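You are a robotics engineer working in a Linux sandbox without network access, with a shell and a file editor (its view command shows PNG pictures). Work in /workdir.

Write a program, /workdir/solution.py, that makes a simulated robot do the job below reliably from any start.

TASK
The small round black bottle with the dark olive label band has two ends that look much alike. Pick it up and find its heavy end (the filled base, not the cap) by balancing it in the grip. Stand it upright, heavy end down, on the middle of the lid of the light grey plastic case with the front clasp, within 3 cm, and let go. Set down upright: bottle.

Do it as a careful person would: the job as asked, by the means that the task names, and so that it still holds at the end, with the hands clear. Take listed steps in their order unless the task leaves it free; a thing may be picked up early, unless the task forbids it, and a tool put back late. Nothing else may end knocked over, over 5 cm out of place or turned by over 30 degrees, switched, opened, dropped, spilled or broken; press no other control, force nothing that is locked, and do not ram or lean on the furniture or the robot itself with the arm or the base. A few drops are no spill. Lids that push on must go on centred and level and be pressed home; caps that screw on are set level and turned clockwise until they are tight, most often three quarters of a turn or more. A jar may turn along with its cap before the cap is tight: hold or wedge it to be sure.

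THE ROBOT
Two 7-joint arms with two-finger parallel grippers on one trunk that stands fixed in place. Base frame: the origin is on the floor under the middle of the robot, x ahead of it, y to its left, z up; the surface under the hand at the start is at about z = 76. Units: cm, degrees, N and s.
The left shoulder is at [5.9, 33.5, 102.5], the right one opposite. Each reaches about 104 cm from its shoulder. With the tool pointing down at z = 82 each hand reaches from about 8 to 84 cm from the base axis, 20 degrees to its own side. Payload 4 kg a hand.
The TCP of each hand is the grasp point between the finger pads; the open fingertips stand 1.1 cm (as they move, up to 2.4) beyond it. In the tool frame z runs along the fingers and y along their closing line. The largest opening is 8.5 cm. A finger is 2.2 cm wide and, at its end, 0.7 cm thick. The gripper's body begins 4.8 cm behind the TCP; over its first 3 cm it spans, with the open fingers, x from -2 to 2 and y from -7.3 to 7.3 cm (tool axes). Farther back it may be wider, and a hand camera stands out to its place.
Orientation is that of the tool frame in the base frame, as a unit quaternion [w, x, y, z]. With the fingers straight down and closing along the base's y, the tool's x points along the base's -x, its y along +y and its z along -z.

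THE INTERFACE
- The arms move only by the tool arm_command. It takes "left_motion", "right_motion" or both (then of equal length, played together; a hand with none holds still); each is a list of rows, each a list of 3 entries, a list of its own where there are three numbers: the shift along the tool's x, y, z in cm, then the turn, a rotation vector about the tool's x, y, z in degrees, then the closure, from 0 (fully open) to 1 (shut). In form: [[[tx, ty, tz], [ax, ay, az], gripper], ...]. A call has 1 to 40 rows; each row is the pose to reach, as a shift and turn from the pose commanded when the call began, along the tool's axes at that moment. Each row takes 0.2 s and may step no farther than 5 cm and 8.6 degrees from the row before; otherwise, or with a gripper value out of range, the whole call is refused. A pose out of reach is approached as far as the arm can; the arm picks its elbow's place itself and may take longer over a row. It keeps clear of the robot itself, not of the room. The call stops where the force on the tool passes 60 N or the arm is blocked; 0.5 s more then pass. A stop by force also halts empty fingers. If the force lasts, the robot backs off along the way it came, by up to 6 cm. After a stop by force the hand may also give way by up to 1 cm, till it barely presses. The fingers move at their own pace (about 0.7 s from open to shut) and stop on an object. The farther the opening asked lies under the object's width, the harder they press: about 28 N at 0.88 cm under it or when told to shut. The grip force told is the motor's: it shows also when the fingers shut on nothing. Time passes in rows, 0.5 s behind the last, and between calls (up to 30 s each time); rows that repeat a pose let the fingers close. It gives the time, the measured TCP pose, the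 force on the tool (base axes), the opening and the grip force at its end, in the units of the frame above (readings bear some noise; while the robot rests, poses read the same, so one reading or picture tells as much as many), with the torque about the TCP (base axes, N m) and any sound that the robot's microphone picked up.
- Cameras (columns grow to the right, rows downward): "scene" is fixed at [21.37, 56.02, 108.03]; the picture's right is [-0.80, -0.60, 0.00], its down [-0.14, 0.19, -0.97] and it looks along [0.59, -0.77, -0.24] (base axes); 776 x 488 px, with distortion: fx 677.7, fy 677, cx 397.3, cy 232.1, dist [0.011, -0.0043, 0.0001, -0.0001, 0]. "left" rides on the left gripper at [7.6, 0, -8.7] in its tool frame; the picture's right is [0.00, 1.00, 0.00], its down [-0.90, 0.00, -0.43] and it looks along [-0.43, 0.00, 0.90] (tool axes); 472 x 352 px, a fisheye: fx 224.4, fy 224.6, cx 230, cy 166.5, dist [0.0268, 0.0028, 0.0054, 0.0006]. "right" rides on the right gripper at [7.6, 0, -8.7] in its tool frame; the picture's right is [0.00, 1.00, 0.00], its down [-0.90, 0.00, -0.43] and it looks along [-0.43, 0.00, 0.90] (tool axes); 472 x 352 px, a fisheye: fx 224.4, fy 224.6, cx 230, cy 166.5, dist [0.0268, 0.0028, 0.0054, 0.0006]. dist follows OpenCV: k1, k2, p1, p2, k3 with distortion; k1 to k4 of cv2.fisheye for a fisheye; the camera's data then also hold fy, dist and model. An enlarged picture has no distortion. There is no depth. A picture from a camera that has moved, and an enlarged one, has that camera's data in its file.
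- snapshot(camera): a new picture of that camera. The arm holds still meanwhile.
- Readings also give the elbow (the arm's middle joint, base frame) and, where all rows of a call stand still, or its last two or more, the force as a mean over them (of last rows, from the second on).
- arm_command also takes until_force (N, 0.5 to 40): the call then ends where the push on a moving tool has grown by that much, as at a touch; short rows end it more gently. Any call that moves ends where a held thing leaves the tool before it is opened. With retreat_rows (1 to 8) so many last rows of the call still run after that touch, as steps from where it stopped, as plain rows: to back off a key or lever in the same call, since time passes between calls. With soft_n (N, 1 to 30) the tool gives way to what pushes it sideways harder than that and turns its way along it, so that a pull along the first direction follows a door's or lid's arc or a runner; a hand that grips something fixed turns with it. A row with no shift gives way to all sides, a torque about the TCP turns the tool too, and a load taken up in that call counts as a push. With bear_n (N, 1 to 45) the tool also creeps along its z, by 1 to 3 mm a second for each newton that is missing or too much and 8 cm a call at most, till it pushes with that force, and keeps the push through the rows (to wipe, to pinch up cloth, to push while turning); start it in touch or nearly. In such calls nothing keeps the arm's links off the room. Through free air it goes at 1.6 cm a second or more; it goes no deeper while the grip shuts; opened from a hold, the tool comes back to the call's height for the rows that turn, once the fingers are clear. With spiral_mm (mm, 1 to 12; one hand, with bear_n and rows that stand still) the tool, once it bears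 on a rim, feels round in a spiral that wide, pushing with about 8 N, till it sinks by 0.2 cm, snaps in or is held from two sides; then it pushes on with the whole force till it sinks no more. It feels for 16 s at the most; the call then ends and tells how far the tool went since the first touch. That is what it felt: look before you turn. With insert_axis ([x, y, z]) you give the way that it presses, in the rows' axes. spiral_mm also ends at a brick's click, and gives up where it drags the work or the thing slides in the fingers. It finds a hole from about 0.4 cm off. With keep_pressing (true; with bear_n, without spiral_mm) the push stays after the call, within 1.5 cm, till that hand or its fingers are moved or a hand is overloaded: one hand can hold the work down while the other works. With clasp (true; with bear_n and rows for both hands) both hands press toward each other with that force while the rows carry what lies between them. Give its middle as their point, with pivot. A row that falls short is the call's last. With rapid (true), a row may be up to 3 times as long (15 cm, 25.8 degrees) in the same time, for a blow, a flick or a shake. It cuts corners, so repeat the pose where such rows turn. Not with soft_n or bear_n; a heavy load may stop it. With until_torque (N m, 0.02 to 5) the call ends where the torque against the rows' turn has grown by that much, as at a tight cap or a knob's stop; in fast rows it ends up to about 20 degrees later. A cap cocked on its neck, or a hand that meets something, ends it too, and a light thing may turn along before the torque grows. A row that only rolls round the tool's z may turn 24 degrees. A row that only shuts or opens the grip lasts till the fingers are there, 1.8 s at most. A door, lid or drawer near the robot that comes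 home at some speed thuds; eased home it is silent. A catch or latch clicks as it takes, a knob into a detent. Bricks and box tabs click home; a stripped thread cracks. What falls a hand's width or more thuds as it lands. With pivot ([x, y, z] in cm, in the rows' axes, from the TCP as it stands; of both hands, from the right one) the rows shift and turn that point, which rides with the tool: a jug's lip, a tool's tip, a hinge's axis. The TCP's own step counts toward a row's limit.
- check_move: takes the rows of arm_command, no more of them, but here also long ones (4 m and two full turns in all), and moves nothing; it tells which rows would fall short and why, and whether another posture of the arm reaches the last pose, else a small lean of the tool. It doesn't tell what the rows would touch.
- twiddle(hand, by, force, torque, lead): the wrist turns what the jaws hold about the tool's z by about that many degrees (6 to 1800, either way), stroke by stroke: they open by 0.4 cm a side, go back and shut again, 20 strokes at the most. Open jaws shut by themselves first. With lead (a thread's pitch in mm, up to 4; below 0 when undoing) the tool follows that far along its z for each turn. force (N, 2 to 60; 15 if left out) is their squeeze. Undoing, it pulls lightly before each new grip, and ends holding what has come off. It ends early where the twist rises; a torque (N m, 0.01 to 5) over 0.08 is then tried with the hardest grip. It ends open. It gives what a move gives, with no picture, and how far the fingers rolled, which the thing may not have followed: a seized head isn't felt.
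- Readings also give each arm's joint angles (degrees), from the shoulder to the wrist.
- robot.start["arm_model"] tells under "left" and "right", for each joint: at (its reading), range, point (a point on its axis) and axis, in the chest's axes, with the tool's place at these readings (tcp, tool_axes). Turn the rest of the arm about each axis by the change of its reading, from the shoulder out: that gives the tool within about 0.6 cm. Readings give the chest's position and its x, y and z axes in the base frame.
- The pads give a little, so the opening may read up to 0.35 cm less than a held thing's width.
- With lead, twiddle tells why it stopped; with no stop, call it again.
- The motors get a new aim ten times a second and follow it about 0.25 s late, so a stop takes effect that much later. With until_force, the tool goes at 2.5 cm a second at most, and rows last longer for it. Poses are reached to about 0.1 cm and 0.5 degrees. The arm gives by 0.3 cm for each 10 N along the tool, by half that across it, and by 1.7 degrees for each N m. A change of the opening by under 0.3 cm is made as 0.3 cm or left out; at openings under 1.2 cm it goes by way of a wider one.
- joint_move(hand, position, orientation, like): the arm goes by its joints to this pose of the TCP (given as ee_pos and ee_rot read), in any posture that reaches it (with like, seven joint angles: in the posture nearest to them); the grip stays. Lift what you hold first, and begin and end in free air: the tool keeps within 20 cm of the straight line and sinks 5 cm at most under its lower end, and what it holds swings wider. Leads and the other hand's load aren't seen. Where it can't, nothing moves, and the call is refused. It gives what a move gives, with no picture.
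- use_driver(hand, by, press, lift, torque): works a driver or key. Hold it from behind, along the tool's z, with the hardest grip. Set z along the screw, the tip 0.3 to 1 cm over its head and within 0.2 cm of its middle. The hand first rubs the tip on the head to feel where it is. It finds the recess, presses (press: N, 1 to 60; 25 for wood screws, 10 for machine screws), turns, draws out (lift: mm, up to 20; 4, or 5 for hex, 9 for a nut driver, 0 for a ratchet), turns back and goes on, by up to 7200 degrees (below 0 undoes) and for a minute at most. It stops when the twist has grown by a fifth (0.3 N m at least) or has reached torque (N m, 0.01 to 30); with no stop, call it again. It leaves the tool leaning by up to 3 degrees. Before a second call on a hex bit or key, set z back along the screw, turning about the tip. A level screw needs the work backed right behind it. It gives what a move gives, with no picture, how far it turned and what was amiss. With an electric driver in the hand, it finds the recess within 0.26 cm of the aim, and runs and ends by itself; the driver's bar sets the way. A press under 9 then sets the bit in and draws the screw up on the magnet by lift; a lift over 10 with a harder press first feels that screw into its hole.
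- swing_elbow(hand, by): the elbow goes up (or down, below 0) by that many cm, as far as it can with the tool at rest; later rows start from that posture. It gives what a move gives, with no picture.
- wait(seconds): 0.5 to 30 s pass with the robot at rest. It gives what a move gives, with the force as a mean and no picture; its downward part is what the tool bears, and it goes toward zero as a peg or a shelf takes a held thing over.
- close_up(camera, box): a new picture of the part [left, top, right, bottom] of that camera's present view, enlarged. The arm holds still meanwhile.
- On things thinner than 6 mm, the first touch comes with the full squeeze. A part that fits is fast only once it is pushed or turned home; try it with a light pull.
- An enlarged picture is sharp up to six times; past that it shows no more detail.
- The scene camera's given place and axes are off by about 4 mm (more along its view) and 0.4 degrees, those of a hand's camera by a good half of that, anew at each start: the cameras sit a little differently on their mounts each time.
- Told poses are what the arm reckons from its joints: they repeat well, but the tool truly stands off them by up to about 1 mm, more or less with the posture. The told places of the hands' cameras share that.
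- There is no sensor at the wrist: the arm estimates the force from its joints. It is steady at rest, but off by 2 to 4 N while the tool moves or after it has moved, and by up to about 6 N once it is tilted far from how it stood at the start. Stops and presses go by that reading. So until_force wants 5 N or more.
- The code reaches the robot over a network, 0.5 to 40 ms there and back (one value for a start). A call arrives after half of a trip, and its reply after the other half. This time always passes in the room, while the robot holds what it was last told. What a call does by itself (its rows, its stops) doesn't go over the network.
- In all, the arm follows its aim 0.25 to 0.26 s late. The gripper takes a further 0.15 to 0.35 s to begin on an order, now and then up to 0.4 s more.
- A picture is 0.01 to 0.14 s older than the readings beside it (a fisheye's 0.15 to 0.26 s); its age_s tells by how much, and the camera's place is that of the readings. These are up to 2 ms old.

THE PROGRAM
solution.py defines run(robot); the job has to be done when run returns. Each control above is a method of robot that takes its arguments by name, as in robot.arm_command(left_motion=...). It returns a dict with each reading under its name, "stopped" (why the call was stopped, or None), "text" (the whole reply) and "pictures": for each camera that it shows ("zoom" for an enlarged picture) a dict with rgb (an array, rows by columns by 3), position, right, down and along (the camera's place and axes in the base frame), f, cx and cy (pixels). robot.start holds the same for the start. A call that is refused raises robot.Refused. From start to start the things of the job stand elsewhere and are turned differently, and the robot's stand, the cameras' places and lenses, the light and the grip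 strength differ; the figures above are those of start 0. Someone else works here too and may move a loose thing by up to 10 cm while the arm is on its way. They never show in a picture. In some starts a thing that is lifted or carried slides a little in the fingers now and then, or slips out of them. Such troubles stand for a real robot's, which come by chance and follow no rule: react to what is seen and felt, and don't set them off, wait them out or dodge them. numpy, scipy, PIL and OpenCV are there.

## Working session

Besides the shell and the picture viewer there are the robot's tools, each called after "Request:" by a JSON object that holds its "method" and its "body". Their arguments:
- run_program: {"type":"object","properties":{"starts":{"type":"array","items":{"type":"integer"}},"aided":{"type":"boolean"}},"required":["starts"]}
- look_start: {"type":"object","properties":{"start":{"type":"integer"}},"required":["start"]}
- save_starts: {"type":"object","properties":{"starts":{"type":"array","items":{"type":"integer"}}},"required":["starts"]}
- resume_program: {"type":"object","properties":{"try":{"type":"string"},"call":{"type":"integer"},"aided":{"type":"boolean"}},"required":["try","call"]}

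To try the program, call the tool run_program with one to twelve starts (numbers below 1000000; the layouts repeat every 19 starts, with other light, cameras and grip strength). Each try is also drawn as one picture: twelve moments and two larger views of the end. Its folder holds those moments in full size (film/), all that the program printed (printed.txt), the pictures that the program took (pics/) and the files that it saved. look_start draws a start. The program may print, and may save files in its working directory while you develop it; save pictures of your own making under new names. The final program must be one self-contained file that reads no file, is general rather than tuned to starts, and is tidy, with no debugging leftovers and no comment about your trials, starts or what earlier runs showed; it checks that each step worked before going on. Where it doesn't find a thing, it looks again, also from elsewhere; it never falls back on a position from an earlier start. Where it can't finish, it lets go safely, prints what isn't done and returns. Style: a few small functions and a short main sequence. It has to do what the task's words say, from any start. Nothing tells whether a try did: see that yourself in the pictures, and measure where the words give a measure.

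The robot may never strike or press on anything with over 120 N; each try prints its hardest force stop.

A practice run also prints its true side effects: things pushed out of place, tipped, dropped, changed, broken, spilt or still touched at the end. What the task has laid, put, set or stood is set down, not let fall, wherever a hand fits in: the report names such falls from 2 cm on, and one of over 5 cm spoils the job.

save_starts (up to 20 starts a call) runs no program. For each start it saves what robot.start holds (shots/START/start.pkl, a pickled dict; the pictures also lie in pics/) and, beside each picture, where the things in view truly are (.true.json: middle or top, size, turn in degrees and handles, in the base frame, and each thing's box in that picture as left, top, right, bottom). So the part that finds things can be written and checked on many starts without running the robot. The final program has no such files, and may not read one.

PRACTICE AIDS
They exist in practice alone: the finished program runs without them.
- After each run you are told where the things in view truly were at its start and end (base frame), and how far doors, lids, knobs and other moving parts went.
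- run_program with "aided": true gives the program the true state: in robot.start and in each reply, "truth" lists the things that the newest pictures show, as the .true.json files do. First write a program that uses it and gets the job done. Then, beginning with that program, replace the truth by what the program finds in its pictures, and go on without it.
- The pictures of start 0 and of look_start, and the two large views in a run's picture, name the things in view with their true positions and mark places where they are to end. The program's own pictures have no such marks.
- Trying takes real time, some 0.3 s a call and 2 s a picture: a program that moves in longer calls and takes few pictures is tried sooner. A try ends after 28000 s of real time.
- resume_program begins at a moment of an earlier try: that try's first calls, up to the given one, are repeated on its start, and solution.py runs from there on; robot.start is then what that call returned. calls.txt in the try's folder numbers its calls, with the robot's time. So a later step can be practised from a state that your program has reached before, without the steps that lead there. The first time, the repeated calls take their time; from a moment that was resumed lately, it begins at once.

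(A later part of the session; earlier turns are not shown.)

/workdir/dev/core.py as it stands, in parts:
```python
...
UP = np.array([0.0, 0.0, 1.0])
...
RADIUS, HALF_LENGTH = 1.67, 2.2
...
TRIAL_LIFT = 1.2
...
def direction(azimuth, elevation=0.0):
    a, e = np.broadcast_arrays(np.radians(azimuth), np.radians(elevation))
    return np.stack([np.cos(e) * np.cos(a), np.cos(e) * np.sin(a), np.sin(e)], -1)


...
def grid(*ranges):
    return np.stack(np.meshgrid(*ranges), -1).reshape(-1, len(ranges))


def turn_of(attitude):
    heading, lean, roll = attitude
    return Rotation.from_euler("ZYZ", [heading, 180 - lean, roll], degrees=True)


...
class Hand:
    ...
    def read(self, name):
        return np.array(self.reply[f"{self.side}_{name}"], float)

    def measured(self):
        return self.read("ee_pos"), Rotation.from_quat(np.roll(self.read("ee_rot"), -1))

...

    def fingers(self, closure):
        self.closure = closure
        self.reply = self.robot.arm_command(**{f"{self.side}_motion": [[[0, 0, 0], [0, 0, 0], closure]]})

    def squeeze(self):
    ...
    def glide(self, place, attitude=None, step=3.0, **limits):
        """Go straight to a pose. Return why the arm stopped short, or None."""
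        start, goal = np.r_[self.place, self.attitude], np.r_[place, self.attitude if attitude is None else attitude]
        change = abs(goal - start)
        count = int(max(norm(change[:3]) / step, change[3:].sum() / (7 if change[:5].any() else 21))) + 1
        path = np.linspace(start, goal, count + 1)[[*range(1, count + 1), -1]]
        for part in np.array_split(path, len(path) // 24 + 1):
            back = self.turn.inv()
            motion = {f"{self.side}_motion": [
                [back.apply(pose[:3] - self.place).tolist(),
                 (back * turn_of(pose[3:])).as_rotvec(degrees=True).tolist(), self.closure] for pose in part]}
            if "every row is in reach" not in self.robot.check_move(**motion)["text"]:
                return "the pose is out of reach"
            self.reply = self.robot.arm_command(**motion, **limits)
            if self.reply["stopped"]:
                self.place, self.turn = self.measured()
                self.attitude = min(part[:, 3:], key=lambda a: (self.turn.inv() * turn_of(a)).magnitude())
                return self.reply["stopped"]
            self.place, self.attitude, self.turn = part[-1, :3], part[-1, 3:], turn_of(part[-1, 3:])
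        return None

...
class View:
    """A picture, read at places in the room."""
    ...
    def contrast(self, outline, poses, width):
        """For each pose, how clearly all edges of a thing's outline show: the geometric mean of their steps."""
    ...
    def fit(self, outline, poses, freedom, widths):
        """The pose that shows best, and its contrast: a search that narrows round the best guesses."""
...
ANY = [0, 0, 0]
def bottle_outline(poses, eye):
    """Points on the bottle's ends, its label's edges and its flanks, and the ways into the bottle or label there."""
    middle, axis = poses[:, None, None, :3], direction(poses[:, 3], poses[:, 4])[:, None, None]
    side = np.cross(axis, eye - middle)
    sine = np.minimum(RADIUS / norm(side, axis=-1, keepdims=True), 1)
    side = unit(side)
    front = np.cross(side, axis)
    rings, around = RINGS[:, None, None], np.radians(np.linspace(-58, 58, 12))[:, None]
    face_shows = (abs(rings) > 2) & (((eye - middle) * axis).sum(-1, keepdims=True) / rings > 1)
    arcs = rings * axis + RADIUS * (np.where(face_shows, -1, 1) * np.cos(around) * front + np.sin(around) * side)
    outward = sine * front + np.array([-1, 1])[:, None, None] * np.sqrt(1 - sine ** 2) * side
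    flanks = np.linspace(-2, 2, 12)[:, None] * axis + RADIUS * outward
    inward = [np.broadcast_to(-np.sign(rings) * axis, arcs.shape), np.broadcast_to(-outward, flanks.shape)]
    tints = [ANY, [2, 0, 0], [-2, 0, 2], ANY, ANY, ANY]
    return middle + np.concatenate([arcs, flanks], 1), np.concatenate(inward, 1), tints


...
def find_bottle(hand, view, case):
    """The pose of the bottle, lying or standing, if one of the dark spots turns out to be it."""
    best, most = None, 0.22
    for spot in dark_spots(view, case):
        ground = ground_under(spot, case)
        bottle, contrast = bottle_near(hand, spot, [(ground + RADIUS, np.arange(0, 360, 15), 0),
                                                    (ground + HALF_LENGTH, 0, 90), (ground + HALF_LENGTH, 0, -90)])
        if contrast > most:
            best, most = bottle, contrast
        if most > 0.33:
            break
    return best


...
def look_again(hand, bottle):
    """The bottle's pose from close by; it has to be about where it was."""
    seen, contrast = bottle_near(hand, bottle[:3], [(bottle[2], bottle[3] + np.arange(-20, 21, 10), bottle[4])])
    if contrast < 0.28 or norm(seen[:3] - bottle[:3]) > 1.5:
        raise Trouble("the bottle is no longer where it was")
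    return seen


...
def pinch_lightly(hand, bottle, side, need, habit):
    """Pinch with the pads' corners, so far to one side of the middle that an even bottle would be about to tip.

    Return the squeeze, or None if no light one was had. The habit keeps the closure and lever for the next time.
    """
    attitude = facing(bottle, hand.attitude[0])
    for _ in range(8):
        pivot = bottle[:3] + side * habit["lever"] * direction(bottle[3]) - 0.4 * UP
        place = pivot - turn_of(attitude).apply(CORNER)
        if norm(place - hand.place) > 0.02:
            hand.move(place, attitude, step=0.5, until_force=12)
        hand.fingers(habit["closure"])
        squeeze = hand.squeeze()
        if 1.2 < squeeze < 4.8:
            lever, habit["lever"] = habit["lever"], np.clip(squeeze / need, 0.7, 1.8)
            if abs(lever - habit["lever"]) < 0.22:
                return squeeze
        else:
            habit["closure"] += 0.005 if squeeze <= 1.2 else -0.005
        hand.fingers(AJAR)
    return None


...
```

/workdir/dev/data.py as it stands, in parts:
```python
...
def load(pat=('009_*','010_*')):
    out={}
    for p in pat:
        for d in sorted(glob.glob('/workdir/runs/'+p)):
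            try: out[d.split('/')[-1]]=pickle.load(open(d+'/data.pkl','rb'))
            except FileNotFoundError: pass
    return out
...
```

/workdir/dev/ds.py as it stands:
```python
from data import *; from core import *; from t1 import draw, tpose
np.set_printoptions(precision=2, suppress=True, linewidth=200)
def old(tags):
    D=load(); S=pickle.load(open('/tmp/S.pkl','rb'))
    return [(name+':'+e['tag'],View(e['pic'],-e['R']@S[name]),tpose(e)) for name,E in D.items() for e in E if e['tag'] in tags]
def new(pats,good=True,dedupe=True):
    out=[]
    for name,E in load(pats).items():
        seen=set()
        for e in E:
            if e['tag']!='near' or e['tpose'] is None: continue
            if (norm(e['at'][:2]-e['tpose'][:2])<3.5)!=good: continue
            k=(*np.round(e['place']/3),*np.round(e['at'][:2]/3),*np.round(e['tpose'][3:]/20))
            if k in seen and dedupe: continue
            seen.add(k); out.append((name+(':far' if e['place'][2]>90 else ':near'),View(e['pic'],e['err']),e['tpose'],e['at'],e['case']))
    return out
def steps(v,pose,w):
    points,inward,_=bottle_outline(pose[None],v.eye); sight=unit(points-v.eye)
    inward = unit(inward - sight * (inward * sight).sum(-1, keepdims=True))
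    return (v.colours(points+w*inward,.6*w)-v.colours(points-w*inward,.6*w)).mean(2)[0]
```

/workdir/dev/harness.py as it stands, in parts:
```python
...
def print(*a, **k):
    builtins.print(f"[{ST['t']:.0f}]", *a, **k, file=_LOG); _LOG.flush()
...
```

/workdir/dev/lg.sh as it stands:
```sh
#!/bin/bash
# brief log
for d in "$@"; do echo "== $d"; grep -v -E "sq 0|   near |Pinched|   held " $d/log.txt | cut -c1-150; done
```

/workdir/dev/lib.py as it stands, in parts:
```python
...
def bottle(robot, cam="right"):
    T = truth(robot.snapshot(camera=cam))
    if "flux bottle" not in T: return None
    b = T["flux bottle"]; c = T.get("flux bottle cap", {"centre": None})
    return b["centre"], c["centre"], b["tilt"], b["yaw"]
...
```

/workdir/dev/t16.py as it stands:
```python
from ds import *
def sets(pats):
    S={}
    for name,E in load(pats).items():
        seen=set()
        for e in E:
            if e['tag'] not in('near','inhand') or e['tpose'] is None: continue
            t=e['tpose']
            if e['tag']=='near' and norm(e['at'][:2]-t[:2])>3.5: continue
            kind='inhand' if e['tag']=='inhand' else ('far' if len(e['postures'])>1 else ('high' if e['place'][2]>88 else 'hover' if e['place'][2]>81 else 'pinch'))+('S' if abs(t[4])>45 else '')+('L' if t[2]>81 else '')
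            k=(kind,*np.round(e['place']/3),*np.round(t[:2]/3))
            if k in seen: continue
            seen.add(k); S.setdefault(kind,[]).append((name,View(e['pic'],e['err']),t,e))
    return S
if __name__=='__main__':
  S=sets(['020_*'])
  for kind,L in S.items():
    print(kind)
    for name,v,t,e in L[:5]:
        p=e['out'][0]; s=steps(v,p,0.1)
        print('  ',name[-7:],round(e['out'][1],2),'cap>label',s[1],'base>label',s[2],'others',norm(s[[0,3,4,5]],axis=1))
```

```bash
cd /workdir/dev; cat > t17.py <<'E'
from t16 import *; import core,sys
S=sets(['020_*'])
F=[e for E in load(['020_*','019_*']).values() for e in E if e['tag']=='near' and e['tpose'] is not None and norm(e['at'][:2]-e['tpose'][:2])>6]
F2=[(v,at) for n,v,t,at,case in new(['013_*','014_*'],False) if at[0]>58][:14]
def mk(t1,t2):
    def ol(p,e):
        a,b,t=core.bottle_outline(p,e); return a,b,[ANY,t1,t2,ANY,ANY,ANY]
    return ol
def fits(ol,v,at,ground):
    st=np.linspace(-2.4,2.4,17)
    return [v.fit(ol,grid(at[0]+st,at[1]+st,*p),[1,1,0,25,0],(0.25,0.12,0.06)) for p in [(ground+RADIUS,np.arange(0,360,15),0),(ground+HALF_LENGTH,0,90),(ground+HALF_LENGTH,0,-90)]]
for t1,t2 in (([2,0,0],[-2,0,2]),([0,4,-2],[-4,4,0]),([0,5,-3],[-6,6,0]),([-1,6,-3],[-5,6,-1])):
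    ol=mk(t1,t2); print(t1,t2)
    for kind in ('far','farSL'):
        A=[]
        for name,v,t,e in S[kind]:
            f=fits(ol,v,e['at'],80 if t[2]>81 else 76); sc=[x[1] for x in f]
            if kind=='far':
                st=np.linspace(-1,1,9); r=v.fit(ol,grid(t[0]+st,t[1]+st,77.67,t[3]+180+np.arange(-15,16,15),0),[1,1,0,25,0],(0.25,0.12,0.06))[1]
                A.append([sc[0],max(sc[1:]),r])
            else: A.append([sc[2],sc[1],sc[0]])
        print(' ',kind,' | '.join(' '.join(f'{x:.2f}' for x in a) for a in A))
    print('  false',np.array([max(x[1] for x in fits(ol,v,at,76)) for v,at in F2]))
E
time python3 t17.py
```

```text
[2, 0, 0] [-2, 0, 2]
  far 0.34 0.14 0.17 | 0.36 0.10 0.16 | 0.36 0.15 0.16 | 0.39 0.14 0.13 | 0.42 0.15 0.19
  farSL 0.26 0.23 0.21 | 0.39 0.22 0.21 | 0.33 0.21 0.21 | 0.37 0.23 0.20
  false [0.15 0.15 0.24 0.14 0.28 0.28 0.15 0.13 0.21 0.16 0.16 0.23]
[0, 4, -2] [-4, 4, 0]
  far 0.35 0.16 0.17 | 0.37 0.11 0.18 | 0.38 0.15 0.17 | 0.40 0.14 0.13 | 0.43 0.15 0.19
  farSL 0.37 0.24 0.21 | 0.47 0.23 0.21 | 0.44 0.22 0.22 | 0.50 0.25 0.22
  false [0.18 0.14 0.23 0.16 0.25 0.24 0.16 0.13 0.2  0.18 0.15 0.23]
[0, 5, -3] [-6, 6, 0]
  far 0.37 0.16 0.18 | 0.39 0.11 0.16 | 0.39 0.16 0.18 | 0.42 0.15 0.13 | 0.45 0.16 0.20
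  farSL 0.42 0.25 0.20 | 0.50 0.24 0.22 | 0.48 0.23 0.23 | 0.54 0.27 0.23
  false [0.2  0.15 0.23 0.17 0.26 0.25 0.16 0.15 0.2  0.19 0.16 0.24]
[-1, 6, -3] [-5, 6, -1]
  far 0.36 0.17 0.17 | 0.38 0.11 0.18 | 0.38 0.15 0.15 | 0.40 0.14 0.14 | 0.44 0.15 0.19
  farSL 0.42 0.24 0.20 | 0.50 0.23 0.21 | 0.48 0.23 0.23 | 0.53 0.26 0.23
  false [0.19 0.15 0.21 0.17 0.25 0.24 0.16 0.15 0.2  0.19 0.15 0.23]
real	0m48.263s
user	0m48.088s
sys	0m0.820s
```

```bash
cd /workdir/dev; cat > t18.py <<'E'
from t16 import *; import core,sys
def mk(t1,t2):
    def ol(p,e):
        a,b,t=core.bottle_outline(p,e); return a,b,[ANY,t1,t2,ANY,ANY,ANY]
    return ol
D=load(sys.argv[1:])
for t1,t2 in (([2,0,0],[-2,0,2]),([0,5,-3],[-6,6,0])):
    ol=mk(t1,t2); A=[]; B=[]
    for name,E in D.items():
        for i,e in enumerate(E):
            if e['tag']!='lifted' or e['tpose'] is None: continue
            v=View(e['pic'],e['err']); bottle,lever=e['bottle'],e['lever']; p=E[i-1]
            swing, slide, yaw = grid(np.arange(-30, 31, 1.5), np.arange(0, TRIAL_LIFT + 0.05, 0.1), np.linspace(-5, 5, 5)).T
            pivots = bottle[:3] + lever * direction(bottle[3]) + np.outer(TRIAL_LIFT - slide, UP)
            poses = np.c_[pivots - lever * direction(bottle[3] + yaw, swing), bottle[3] + yaw, swing]
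            k=v.contrast(ol,poses,0.08).argmax(); A.append([np.sign(lever),swing[k],e['tpose'][4]-p['tpose'][4],slide[k]])
            st=np.linspace(-2.4,2.4,17); t=p['tpose']
            f,s=View(p['pic'],p['err']).fit(ol,grid(p['at'][0]+st,p['at'][1]+st,77.67,t[3]+np.arange(-20,21,10),0),[1,1,0,25,0],(0.25,0.12,0.06)); B.append([*(f-t)[[0,1,3]],s])
    A=np.array(A); B=np.array(B); er=A[:,1]-A[:,2]
    for sd in (-1,1):
        m=A[:,0]==sd; z=m&(abs(A[:,2])<1.5); print(t1,sd,m.sum(),'err',er[m].mean().round(1),er[m].std().round(1),'level:',A[z,1])
    print('  pinch pose',B.mean(0),B.std(0),B[:,3].min())
E
time python3 t18.py '020_*' '014_start32'
```

```text
[2, 0, 0] -1 20 err -3.0 2.0 level: [-1.5 -1.5 -1.5 -1.5]
[2, 0, 0] 1 17 err -1.2 1.2 level: [-1.5  0.  -3.   0.   0.  -3.  -1.5  0.  -1.5  0.  -3.   0.   0.   0. ]
  pinch pose [ 0.02 -0.01  0.11  0.57] [0.03 0.05 0.47 0.05] 0.5002564974821322
[0, 5, -3] -1 20 err -3.2 2.2 level: [-1.5 -1.5 -1.5 -1.5]
[0, 5, -3] 1 17 err -1.2 1.2 level: [-1.5  0.  -3.   0.   0.  -3.  -1.5  0.  -1.5  0.  -3.   0.   0.   0. ]
  pinch pose [ 0.02 -0.01  0.08  0.61] [0.03 0.05 0.52 0.06] 0.5268596715721933
real	0m19.535s
user	0m17.997s
sys	0m2.098s
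```

```bash
cd /workdir/dev; python3 - <<'E'
s=open('core.py').read()
def rep(a,b):
    global s
    assert s.count(a)==1,(s.count(a),a)
    s=s.replace(a,b)
rep("tints = [ANY, [2, 0, 0], [-2, 0, 2], ANY, ANY, ANY]","tints = [ANY, [0, 5, -3], [-6, 6, 0], ANY, ANY, ANY]")
rep("best, most = None, 0.22","best, most = None, 0.24")
rep("if contrast < 0.28 or","if contrast < 0.3 or")
rep("np.clip(squeeze / need, 0.7, 1.8)","np.clip(squeeze / need, 0.7, 1.7)")
rep('''    def fingers(self, closure):
        self.closure = closure
        self.reply = self.robot.arm_command(**{f"{self.side}_motion": [[[0, 0, 0], [0, 0, 0], closure]]})
''','''    def command(self, rows, **limits):
        self.reply = self.robot.arm_command(**{f"{self.side}_motion": rows}, **limits)
        if self.reply["stopped"]:
            self.place, self.turn = self.measured()
        return self.reply["stopped"]

    def fingers(self, closure):
        self.closure = closure
        self.command([[[0, 0, 0], [0, 0, 0], closure]])
''')
rep('''            motion = {f"{self.side}_motion": [
                [back.apply(pose[:3] - self.place).tolist(),
                 (back * turn_of(pose[3:])).as_rotvec(degrees=True).tolist(), self.closure] for pose in part]}
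            if "every row is in reach" not in self.robot.check_move(**motion)["text"]:
                return "the pose is out of reach"
            self.reply = self.robot.arm_command(**motion, **limits)
            if self.reply["stopped"]:
                self.place, self.turn = self.measured()
''','''            rows = [[back.apply(pose[:3] - self.place).tolist(),
                     (back * turn_of(pose[3:])).as_rotvec(degrees=True).tolist(), self.closure] for pose in part]
            if "every row is in reach" not in self.robot.check_move(**{f"{self.side}_motion": rows})["text"]:
                return "the pose is out of reach"
            if self.command(rows, **limits):
''')
open('core.py','w').write(s)
E
cat core.py harness.py > ../solution.py
```

```text
(no output)
```

Request:
{"method": "run_program", "body": {"starts": [42,43,44,45,46,47,48,49]}}

```text
start 42: the program ran to its end; ended at 296 s after 346 calls; force stops 0; side effects: none; picture: runs/021_start42/film.png
truly, at the start (base frame, cm): flux bottle middle [68.1, -16.6, 77.6], turned -93.0 degrees; socket set case middle [71.4, 3.9, 78.0], turned -176.0 degrees; flux bottle cap middle [66.5, -16.5, 77.7], turned -93.0 degrees; desk display middle [77.0, -17.0, 81.0], turned -91.0 degrees; extension cord middle [87.0, -25.3, 76.4]; extension cord middle [91.0, -11.7, 76.6]; extension cord socket middle [94.2, -34.4, 77.2], turned 20.0 degrees; string light bundle middle [89.6, -51.2, 78.2], turned -78.0 degrees
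truly, at the end (base frame, cm): flux bottle middle [71.5, 3.5, 82.0], turned 122.0 degrees; socket set case middle [71.4, 3.9, 78.0], turned -176.0 degrees; flux bottle cap middle [71.5, 3.5, 83.6], turned 122.0 degrees; desk display middle [77.0, -17.0, 81.0], turned -91.0 degrees; black patch cable middle [83.3, 44.1, 76.3]
truly, parts that move: wire stripper handle turns from 0 (shut) to 18 (open) degrees: 0 at the start, 0 to 0 on the way, 0 at the end; spinner wheel turns from 0 (shut) to 360 (open) degrees: -0 at the start, -0 to -0 on the way, -0 at the end; clamp strap slides from 2 (shut) to 0 (open) mm: 0.1 at the start, 0.1 to 0.1 on the way, 0.1 at the end; near clamp screw turns from 720 (shut) to 0 (open) degrees: 0 at the start, 0 to 0 on the way, 0 at the end; white dimmer knob turns from 0 (shut) to 300 (open) degrees: 0 at the start, 0 to 0 on the way, 0 at the end; second plate screw turns from 1080 (shut) to 0 (open) degrees: 1080 at the start, 1080 to 1080 on the way, 1080 at the end

start 43: the program ran to its end; ended at 230 s after 277 calls; force stops 0; side effects: none; picture: runs/021_start43/film.png
truly, at the start (base frame, cm): flux bottle middle [73.1, -6.6, 77.6], turned -93.0 degrees; socket set case middle [73.2, 13.7, 78.0], turned -151.0 degrees; flux bottle cap middle [71.5, -6.5, 77.7], turned -93.0 degrees; desk display middle [82.0, -7.0, 81.0], turned -91.0 degrees; extension cord middle [92.0, -15.3, 76.4]; string light bundle middle [94.6, -41.2, 78.2], turned -78.0 degrees; extension cord socket middle [99.2, -24.4, 77.2], turned 20.0 degrees
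truly, at the end (base frame, cm): flux bottle middle [73.0, 13.0, 82.0], turned 127.0 degrees; socket set case middle [73.2, 13.7, 78.0], turned -151.0 degrees; flux bottle cap middle [73.0, 13.0, 83.6], turned 127.0 degrees; desk display middle [82.0, -7.0, 81.0], turned -91.0 degrees
truly, parts that move: wire stripper handle turns from 0 (shut) to 18 (open) degrees: 0 at the start, 0 to 0 on the way, 0 at the end; spinner wheel turns from 0 (shut) to 360 (open) degrees: -0 at the start, -0 to -0 on the way, -0 at the end; white dimmer knob turns from 0 (shut) to 300 (open) degrees: 0 at the start, 0 to 0 on the way, 0 at the end; clamp strap slides from 2 (shut) to 0 (open) mm: 0.1 at the start, 0.1 to 0.1 on the way, 0.1 at the end; near clamp screw turns from 720 (shut) to 0 (open) degrees: 0 at the start, 0 to 0 on the way, 0 at the end; second plate screw turns from 1080 (shut) to 0 (open) degrees: 1080 at the start, 1080 to 1080 on the way, 1080 at the end

start 44: the program ran to its end; ended at 54 s after 103 calls; force stops 0; side effects: none; picture: runs/021_start44/film.png
truly, at the start (base frame, cm): flux bottle middle [68.1, -16.6, 77.6], turned -93.0 degrees; socket set case middle [68.1, 4.6, 78.0], turned 128.0 degrees; flux bottle cap middle [66.5, -16.5, 77.7], turned -93.0 degrees; desk display middle [77.0, -17.0, 81.0], turned -91.0 degrees; extension cord middle [87.0, -25.3, 76.4]; string light bundle middle [89.6, -51.2, 78.2], turned -78.0 degrees
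truly, at the end (base frame, cm): flux bottle middle [68.1, -16.6, 77.6], turned -93.0 degrees; socket set case middle [68.1, 4.6, 78.0], turned 128.0 degrees; flux bottle cap middle [66.5, -16.5, 77.7], turned -93.0 degrees; desk display middle [77.0, -17.0, 81.0], turned -91.0 degrees; extension cord middle [87.0, -25.3, 76.4]; black patch cable middle [83.3, 44.1, 76.3]; string light bundle middle [89.6, -51.2, 78.2], turned -78.0 degrees

start 45: the program ran to its end; ended at 306 s after 413 calls; force stops 0; side effects: none; picture: runs/021_start45/film.png
truly, at the start (base frame, cm): flux bottle middle [63.1, -11.6, 77.6], turned -93.0 degrees; socket set case middle [66.0, 11.0, 78.0], turned 103.0 degrees; flux bottle cap middle [61.5, -11.5, 77.7], turned -93.0 degrees; desk display middle [72.0, -12.0, 81.0], turned -91.0 degrees; loyalty card middle [82.4, 26.4, 76.0], turned -101.0 degrees; white dimmer knob middle [89.2, 17.6, 81.4], turned to 0.0 degrees (shut 0.0, open 300.0)
truly, at the end (base frame, cm): flux bottle middle [58.2, -12.7, 77.7], turned -64.0 degrees; socket set case middle [66.0, 11.0, 78.0], turned 103.0 degrees; first plate screw middle [89.8, 13.4, 80.6], turned to 1080.0 degrees (shut 1080.0, open 0.0); near clamp screw middle [89.0, 10.8, 78.7], turned to 0.0 degrees (shut 720.0, open 0.0); far clamp screw middle [91.3, 11.1, 78.7], turned to 0.0 degrees (shut 720.0, open 0.0); clamp strap middle [90.2, 10.9, 78.5], slid to 0.01 (shut 0.2, open 0.0); white dimmer knob middle [89.2, 17.6, 81.4], turned to 0.0 degrees (shut 0.0, open 300.0); white dimmer middle [89.2, 17.6, 79.3], turned -82.0 degrees; screw bag middle [84.5, 8.9, 76.5], its own corners [[79.8, 7.5, 76.5], [85.9, 4.2, 76.4], [89.0, 10.1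, 76.5], [83.1, 13.3, 76.6]], 100% lying open; mounting screw middle [85.2, 7.8, 76.2], turned 18.0 degrees; mounting screw middle [84.7, 8.7, 76.3], turned 13.0 degrees; mounting screw middle [84.3, 9.7, 76.3], turned 6.0 degrees; white metal box middle [89.3, 16.8, 78.0], turned -82.0 degrees; long screwdriver middle [92.4, 3.0, 77.1], turned 67.0 degrees; wire stripper middle [94.6, -0.1, 76.5], turned 68.0 degrees; wire stripper handle middle [95.6, -2.9, 76.5], turned to 0.0 degrees (shut 0.0, open 18.0)
truly, parts that move: white dimmer knob turns from 0 (shut) to 300 (open) degrees: 0 at the start, 0 to 0 on the way, 0 at the end; near clamp screw turns from 720 (shut) to 0 (open) degrees: 0 at the start, 0 to 0 on the way, 0 at the end; wire stripper handle turns from 0 (shut) to 18 (open) degrees: 0 at the start, 0 to 0 on the way, 0 at the end; clamp strap slides from 2 (shut) to 0 (open) mm: 0.1 at the start, 0.1 to 0.1 on the way, 0.1 at the end; spinner wheel turns from 0 (shut) to 360 (open) degrees: -0 at the start, -0 to -0 on the way, -0 at the end; first plate screw turns from 1080 (shut) to 0 (open) degrees: 1080 at the start, 1080 to 1080 on the way, 1080 at the end; far clamp screw turns from 720 (shut) to 0 (open) degrees: 0 at the start, 0 to 0 on the way, 0 at the end; second plate screw turns from 1080 (shut) to 0 (open) degrees: 1080 at the start, 1080 to 1080 on the way, 1080 at the end

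start 46: the program ran to its end; ended at 179 s after 208 calls; force stops 0; side effects: none; picture: runs/021_start46/film.png
truly, at the start (base frame, cm): flux bottle middle [68.1, -11.6, 77.6], turned -93.0 degrees; socket set case middle [72.4, 11.1, 78.0], turned 61.0 degrees; flux bottle cap middle [66.5, -11.5, 77.7], turned -93.0 degrees; desk display middle [77.0, -12.0, 81.0], turned -91.0 degrees; extension cord middle [87.0, -20.3, 76.4]
truly, at the end (base frame, cm): flux bottle middle [72.2, 10.7, 82.0], turned 127.0 degrees; socket set case middle [72.4, 11.1, 78.0], turned 61.0 degrees; flux bottle cap middle [72.2, 10.7, 83.6], turned 127.0 degrees; desk display middle [77.0, -12.0, 81.0], turned -91.0 degrees; black patch cable middle [83.3, 49.1, 76.3]
truly, parts that move: wire stripper handle turns from 0 (shut) to 18 (open) degrees: 0 at the start, 0 to 0 on the way, 0 at the end; spinner wheel turns from 0 (shut) to 360 (open) degrees: -0 at the start, -0 to -0 on the way, -0 at the end; white dimmer knob turns from 0 (shut) to 300 (open) degrees: 0 at the start, 0 to 0 on the way, 0 at the end; clamp strap slides from 2 (shut) to 0 (open) mm: 0.1 at the start, 0.1 to 0.1 on the way, 0.1 at the end; near clamp screw turns from 720 (shut) to 0 (open) degrees: 0 at the start, 0 to 0 on the way, 0 at the end; second plate screw turns from 1080 (shut) to 0 (open) degrees: 1080 at the start, 1080 to 1080 on the way, 1080 at the end

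start 47: the program ran to its end; ended at 217 s after 258 calls; force stops 0; side effects: none; picture: runs/021_start47/film.png
truly, at the start (base frame, cm): flux bottle middle [68.1, -16.6, 77.6], turned -93.0 degrees; socket set case middle [71.5, 6.3, 78.0], turned -95.0 degrees; flux bottle cap middle [66.5, -16.5, 77.7], turned -93.0 degrees; desk display middle [77.0, -17.0, 81.0], turned -91.0 degrees; extension cord middle [87.0, -25.3, 76.4]; string light bundle middle [89.6, -51.2, 78.2], turned -78.0 degrees; extension cord socket middle [94.2, -34.4, 77.2], turned 20.0 degrees
truly, at the end (base frame, cm): flux bottle middle [71.5, 5.7, 82.0], turned 123.0 degrees; socket set case middle [71.5, 6.3, 78.0], turned -95.0 degrees; flux bottle cap middle [71.5, 5.7, 83.6], turned 123.0 degrees; desk display middle [77.0, -17.0, 81.0], turned -91.0 degrees; black patch cable middle [83.3, 44.1, 76.3]
truly, parts that move: wire stripper handle turns from 0 (shut) to 18 (open) degrees: 0 at the start, 0 to 0 on the way, 0 at the end; spinner wheel turns from 0 (shut) to 360 (open) degrees: -0 at the start, -0 to -0 on the way, -0 at the end; clamp strap slides from 2 (shut) to 0 (open) mm: 0.1 at the start, 0.1 to 0.1 on the way, 0.1 at the end; near clamp screw turns from 720 (shut) to 0 (open) degrees: 0 at the start, 0 to 0 on the way, 0 at the end; second plate screw turns from 1080 (shut) to 0 (open) degrees: 1080 at the start, 1080 to 1080 on the way, 1080 at the end; white dimmer knob turns from 0 (shut) to 300 (open) degrees: 0 at the start, 0 to 0 on the way, 0 at the end

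start 48: the program ran to its end; ended at 164 s after 196 calls; force stops 0; side effects: none; picture: runs/021_start48/film.png
truly, at the start (base frame, cm): flux bottle middle [68.1, -11.6, 77.6], turned -93.0 degrees; socket set case middle [69.0, 8.4, 78.0], turned 141.0 degrees; flux bottle cap middle [66.5, -11.5, 77.7], turned -93.0 degrees; desk display middle [77.0, -12.0, 81.0], turned -91.0 degrees
truly, at the end (base frame, cm): flux bottle middle [68.8, 8.0, 82.0], turned 126.0 degrees; socket set case middle [69.0, 8.4, 78.0], turned 141.0 degrees; flux bottle cap middle [68.8, 8.0, 83.6], turned 126.0 degrees; desk display middle [77.0, -12.0, 81.0], turned -91.0 degrees; black patch cable middle [83.3, 49.1, 76.3]
truly, parts that move: wire stripper handle turns from 0 (shut) to 18 (open) degrees: 0 at the start, 0 to 0 on the way, 0 at the end; spinner wheel turns from 0 (shut) to 360 (open) degrees: -0 at the start, -0 to -0 on the way, -0 at the end; clamp strap slides from 2 (shut) to 0 (open) mm: 0.1 at the start, 0.1 to 0.1 on the way, 0.1 at the end; near clamp screw turns from 720 (shut) to 0 (open) degrees: 0 at the start, 0 to 0 on the way, 0 at the end; white dimmer knob turns from 0 (shut) to 300 (open) degrees: 0 at the start, 0 to 0 on the way, 0 at the end; second plate screw turns from 1080 (shut) to 0 (open) degrees: 1080 at the start, 1080 to 1080 on the way, 1080 at the end

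start 49: the program ran to its end; ended at 221 s after 256 calls; force stops 0; side effects: none; picture: runs/021_start49/film.png
truly, at the start (base frame, cm): flux bottle middle [73.1, -11.6, 77.6], turned -93.0 degrees; socket set case middle [76.9, 8.2, 78.0], turned 159.0 degrees; flux bottle cap middle [71.5, -11.5, 77.7], turned -93.0 degrees; desk display middle [82.0, -12.0, 81.0], turned -91.0 degrees; extension cord middle [92.0, -20.3, 76.4]
truly, at the end (base frame, cm): flux bottle middle [76.9, 8.0, 82.0], turned 123.0 degrees; socket set case middle [76.9, 8.2, 78.0], turned 159.0 degrees; desk display middle [82.0, -12.0, 81.0], turned -91.0 degrees; flux bottle cap middle [76.9, 8.0, 83.6], turned 123.0 degrees; extension cord middle [92.0, -20.3, 76.4]
truly, parts that move: near clamp screw turns from 720 (shut) to 0 (open) degrees: 0 at the start, 0 to 0 on the way, 0 at the end; wire stripper handle turns from 0 (shut) to 18 (open) degrees: 0 at the start, 0 to 0 on the way, 0 at the end; clamp strap slides from 2 (shut) to 0 (open) mm: 0.1 at the start, 0.1 to 0.1 on the way, 0.1 at the end; far clamp screw turns from 720 (shut) to 0 (open) degrees: 0 at the start, 0 to 0 on the way, 0 at the end; white dimmer knob turns from 0 (shut) to 300 (open) degrees: 0 at the start, 0 to 0 on the way, 0 at the end
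```

```bash
cd /workdir/runs; bash ../dev/lg.sh 021_start44 | head -24; bash ../dev/lg.sh 021_start45 | grep -v LIFT | head -60; for s in 42 43 46 47 48 49; do echo $s $(grep -c Pinched 021_start$s/log.txt) $(grep -E "Starting|Done" 021_start$s/log.txt | cut -c1-90); done
```

```text
== 021_start44
[10]    check: right hand would fall short: row 11, 12, 13, 14, 15, 16, 17 (row 11: joint 6, 7 at its end (1 is at the shoulder); short by 1.1 cm and 
[10]    calib [ 0.15 -0.02 -0.26] 0.6573446166657642
[11]    check: right hand would fall short: row 11, 12, 13, 14, 15, 16, 17 (row 11: joint 6, 7 at its end (1 is at the shoulder); short by 1.1 cm and 
[11] Starting over: a move ended early (the pose is out of reach).
[11] >> set_down
[14]    check: right hand would fall short: row 11, 12, 13, 14, 15, 16, 17 (row 11: joint 6, 7 at its end (1 is at the shoulder); short by 1.1 cm and 
[14] Starting over: a move ended early (the pose is out of reach).
[14] >> set_down
[17]    check: right hand would fall short: row 11, 12, 13, 14, 15, 16, 17 (row 11: joint 6, 7 at its end (1 is at the shoulder); short by 1.1 cm and 
[17] Starting over: a move ended early (the pose is out of reach).
[17] >> set_down
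[19]    check: right hand would fall short: row 11, 12, 13, 14, 15, 16, 17 (row 11: joint 6, 7 at its end (1 is at the shoulder); short by 1.1 cm and 
[19] Starting over: a move ended early (the pose is out of reach).
[19] >> set_down
[22]    check: right hand would fall short: row 11, 12, 13, 14, 15, 16, 17 (row 11: joint 6, 7 at its end (1 is at the shoulder); short by 1.1 cm and 
[22] Starting over: a move ended early (the pose is out of reach).
[22] >> set_down
[25]    check: right hand would fall short: row 11, 12, 13, 14, 15, 16, 17 (row 11: joint 6, 7 at its end (1 is at the shoulder); short by 1.1 cm and 
[25] Starting over: a move ended early (the pose is out of reach).
[25] >> set_down
[28]    check: right hand would fall short: row 11, 12, 13, 14, 15, 16, 17 (row 11: joint 6, 7 at its end (1 is at the shoulder); short by 1.1 cm and 
[28] Starting over: a move ended early (the pose is out of reach).
[28] >> set_down
== 021_start45
[17]    calib [ 0.25 -0.12 -0.03] 0.6900234169614984
[19]    case [ 66.35  11.18  80.   103.48] err None 0.61
[19]    far [ 61.84 -10.5 ] -> [ 63.01 -11.57  77.67  -4.15   0.  ] err None [0.46 0.11 0.11]
[19]    drift [-0.02  0.07 -0.02] [0.02 0.08 0.26]
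[19] HEADING -4 bottle [ 63.01 -11.57  77.67  -4.15   0.  ] heavy 0
[19] >> balance
[237]    case [ 66.42  11.15  80.   103.21] err None 0.61
[237]    far [ 61.78 -10.5 ] -> [ 62.93 -11.52  77.67  -3.35   0.  ] err None [0.46 0.11 0.13]
[237]    drift [-0.06  0.06 -0.02] [ 0.02 -0.03  0.26]
[237] HEADING -3 bottle [ 62.93 -11.52  77.67  -3.35   0.  ] heavy 1
[237] >> stand_on_lid
[255]    stopped: ): the held thing left the tool; the commanded  [58.11, -12.75, 81.93]
[255] Starting over: a move ended early (stopped in row 6 (right hand): the held thing left the tool; the commanded pose is now the measured one).
[255] >> set_down
[261]    case [ 66.24  11.45  80.   103.86] err None 0.54
[261]    far [ 70.78 -16.  ] -> [ 70.07 -15.42  77.67 102.1    0.  ] err None [0.14 0.09 0.1 ]
[261]    far [ 59.28 -29.  ] -> [ 56.56 -31.83  77.67 113.22   0.  ] err None [0.13 0.11 0.09]
[261]    far [ 59.28 -13.5 ] -> [ 57.81 -12.58  77.67 102.75   0.  ] err None [0.14 0.1  0.11]
[261]    far [ 78.28 -15.  ] -> [ 76.52 -17.32  77.67 223.5    0.  ] err None [0.15 0.13 0.14]
[261]    far [60.28 10.  ] -> [ 58.89   7.06  77.67 193.48   0.  ] err None [0.11 0.07 0.08]
[261]    far [87.28  8.5 ] -> [ 89.7    8.86  77.67 217.65   0.  ] err None [0.28 0.16 0.15]
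[261]    drift [ 0.   -0.04  0.04] [-0.03 -0.36  0.04]
[261] HEADING 38 bottle [ 89.7    8.86  77.67 217.65   0.  ] heavy 1
[261] >> lay_out
[271] Starting over: the bottle is no longer where it was.
[271] >> set_down
[274]    check: right hand would fall short: row 12, 13 (row 12: joint 7 at its end (1 is at the shoulder); short by 1.1 cm and 1.0 degrees; another p
[274] Starting over: a move ended early (the pose is out of reach).
[274] >> set_down
[276]    check: right hand would fall short: row 12, 13 (row 12: joint 7 at its end (1 is at the shoulder); short by 1.1 cm and 1.0 degrees; another p
[276] Starting over: a move ended early (the pose is out of reach).
[276] >> set_down
[279]    check: right hand would fall short: row 12, 13 (row 12: joint 7 at its end (1 is at the shoulder); short by 1.1 cm and 1.0 degrees; another p
[279] Starting over: a move ended early (the pose is out of reach).
[279] >> set_down
[281]    check: right hand would fall short: row 12, 13 (row 12: joint 7 at its end (1 is at the shoulder); short by 1.1 cm and 1.0 degrees; another p
[281] Starting over: a move ended early (the pose is out of reach).
[281] >> set_down
[284]    check: right hand would fall short: row 12, 13 (row 12: joint 7 at its end (1 is at the shoulder); short by 1.1 cm and 1.0 degrees; another p
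[284] Starting over: a move ended early (the pose is out of reach).
[284] >> set_down
[286]    check: right hand would fall short: row 12, 13 (row 12: joint 7 at its end (1 is at the shoulder); short by 1.1 cm and 1.0 degrees; another p
[286] Starting over: a move ended early (the pose is out of reach).
[286] >> set_down
[289]    check: right hand would fall short: row 12, 13 (row 12: joint 7 at its end (1 is at the shoulder); short by 1.1 cm and 1.0 degrees; another p
[289] Starting over: a move ended early (the pose is out of reach).
[289] >> set_down
[292]    check: right hand would fall short: row 12, 13 (row 12: joint 7 at its end (1 is at the shoulder); short by 1.1 cm and 1.0 degrees; another p
[292] Starting over: a move ended early (the pose is out of reach).
[292] >> set_down
[294]    check: right hand would fall short: row 12, 13 (row 12: joint 7 at its end (1 is at the shoulder); short by 1.1 cm and 1.0 degrees; another p
[294] Starting over: a move ended early (the pose is out of reach).
[294] >> set_down
[296]    check: right hand would fall short: row 12, 13 (row 12: joint 7 at its end (1 is at the shoulder); short by 1.1 cm and 1.0 degrees; another p
[296] Starting over: a move ended early (the pose is out of reach).
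[296] >> set_down
[299]    check: right hand would fall short: row 12, 13 (row 12: joint 7 at its end (1 is at the shoulder); short by 1.1 cm and 1.0 degrees; another p
[299] Starting over: a move ended early (the pose is out of reach).
[299] >> set_down
42 9 [295] Done: the bottle stands on its heavy end in the middle of the lid.
43 6 [229] Done: the bottle stands on its heavy end in the middle of the lid.
46 6 [178] Done: the bottle stands on its heavy end in the middle of the lid.
47 7 [216] Done: the bottle stands on its heavy end in the middle of the lid.
48 5 [163] Done: the bottle stands on its heavy end in the middle of the lid.
49 5 [167] Starting over: a move ended early (stopped in row 5 (right hand): the held thing lef [220] Done: the bottle stands on its heavy end in the middle of the lid.
```

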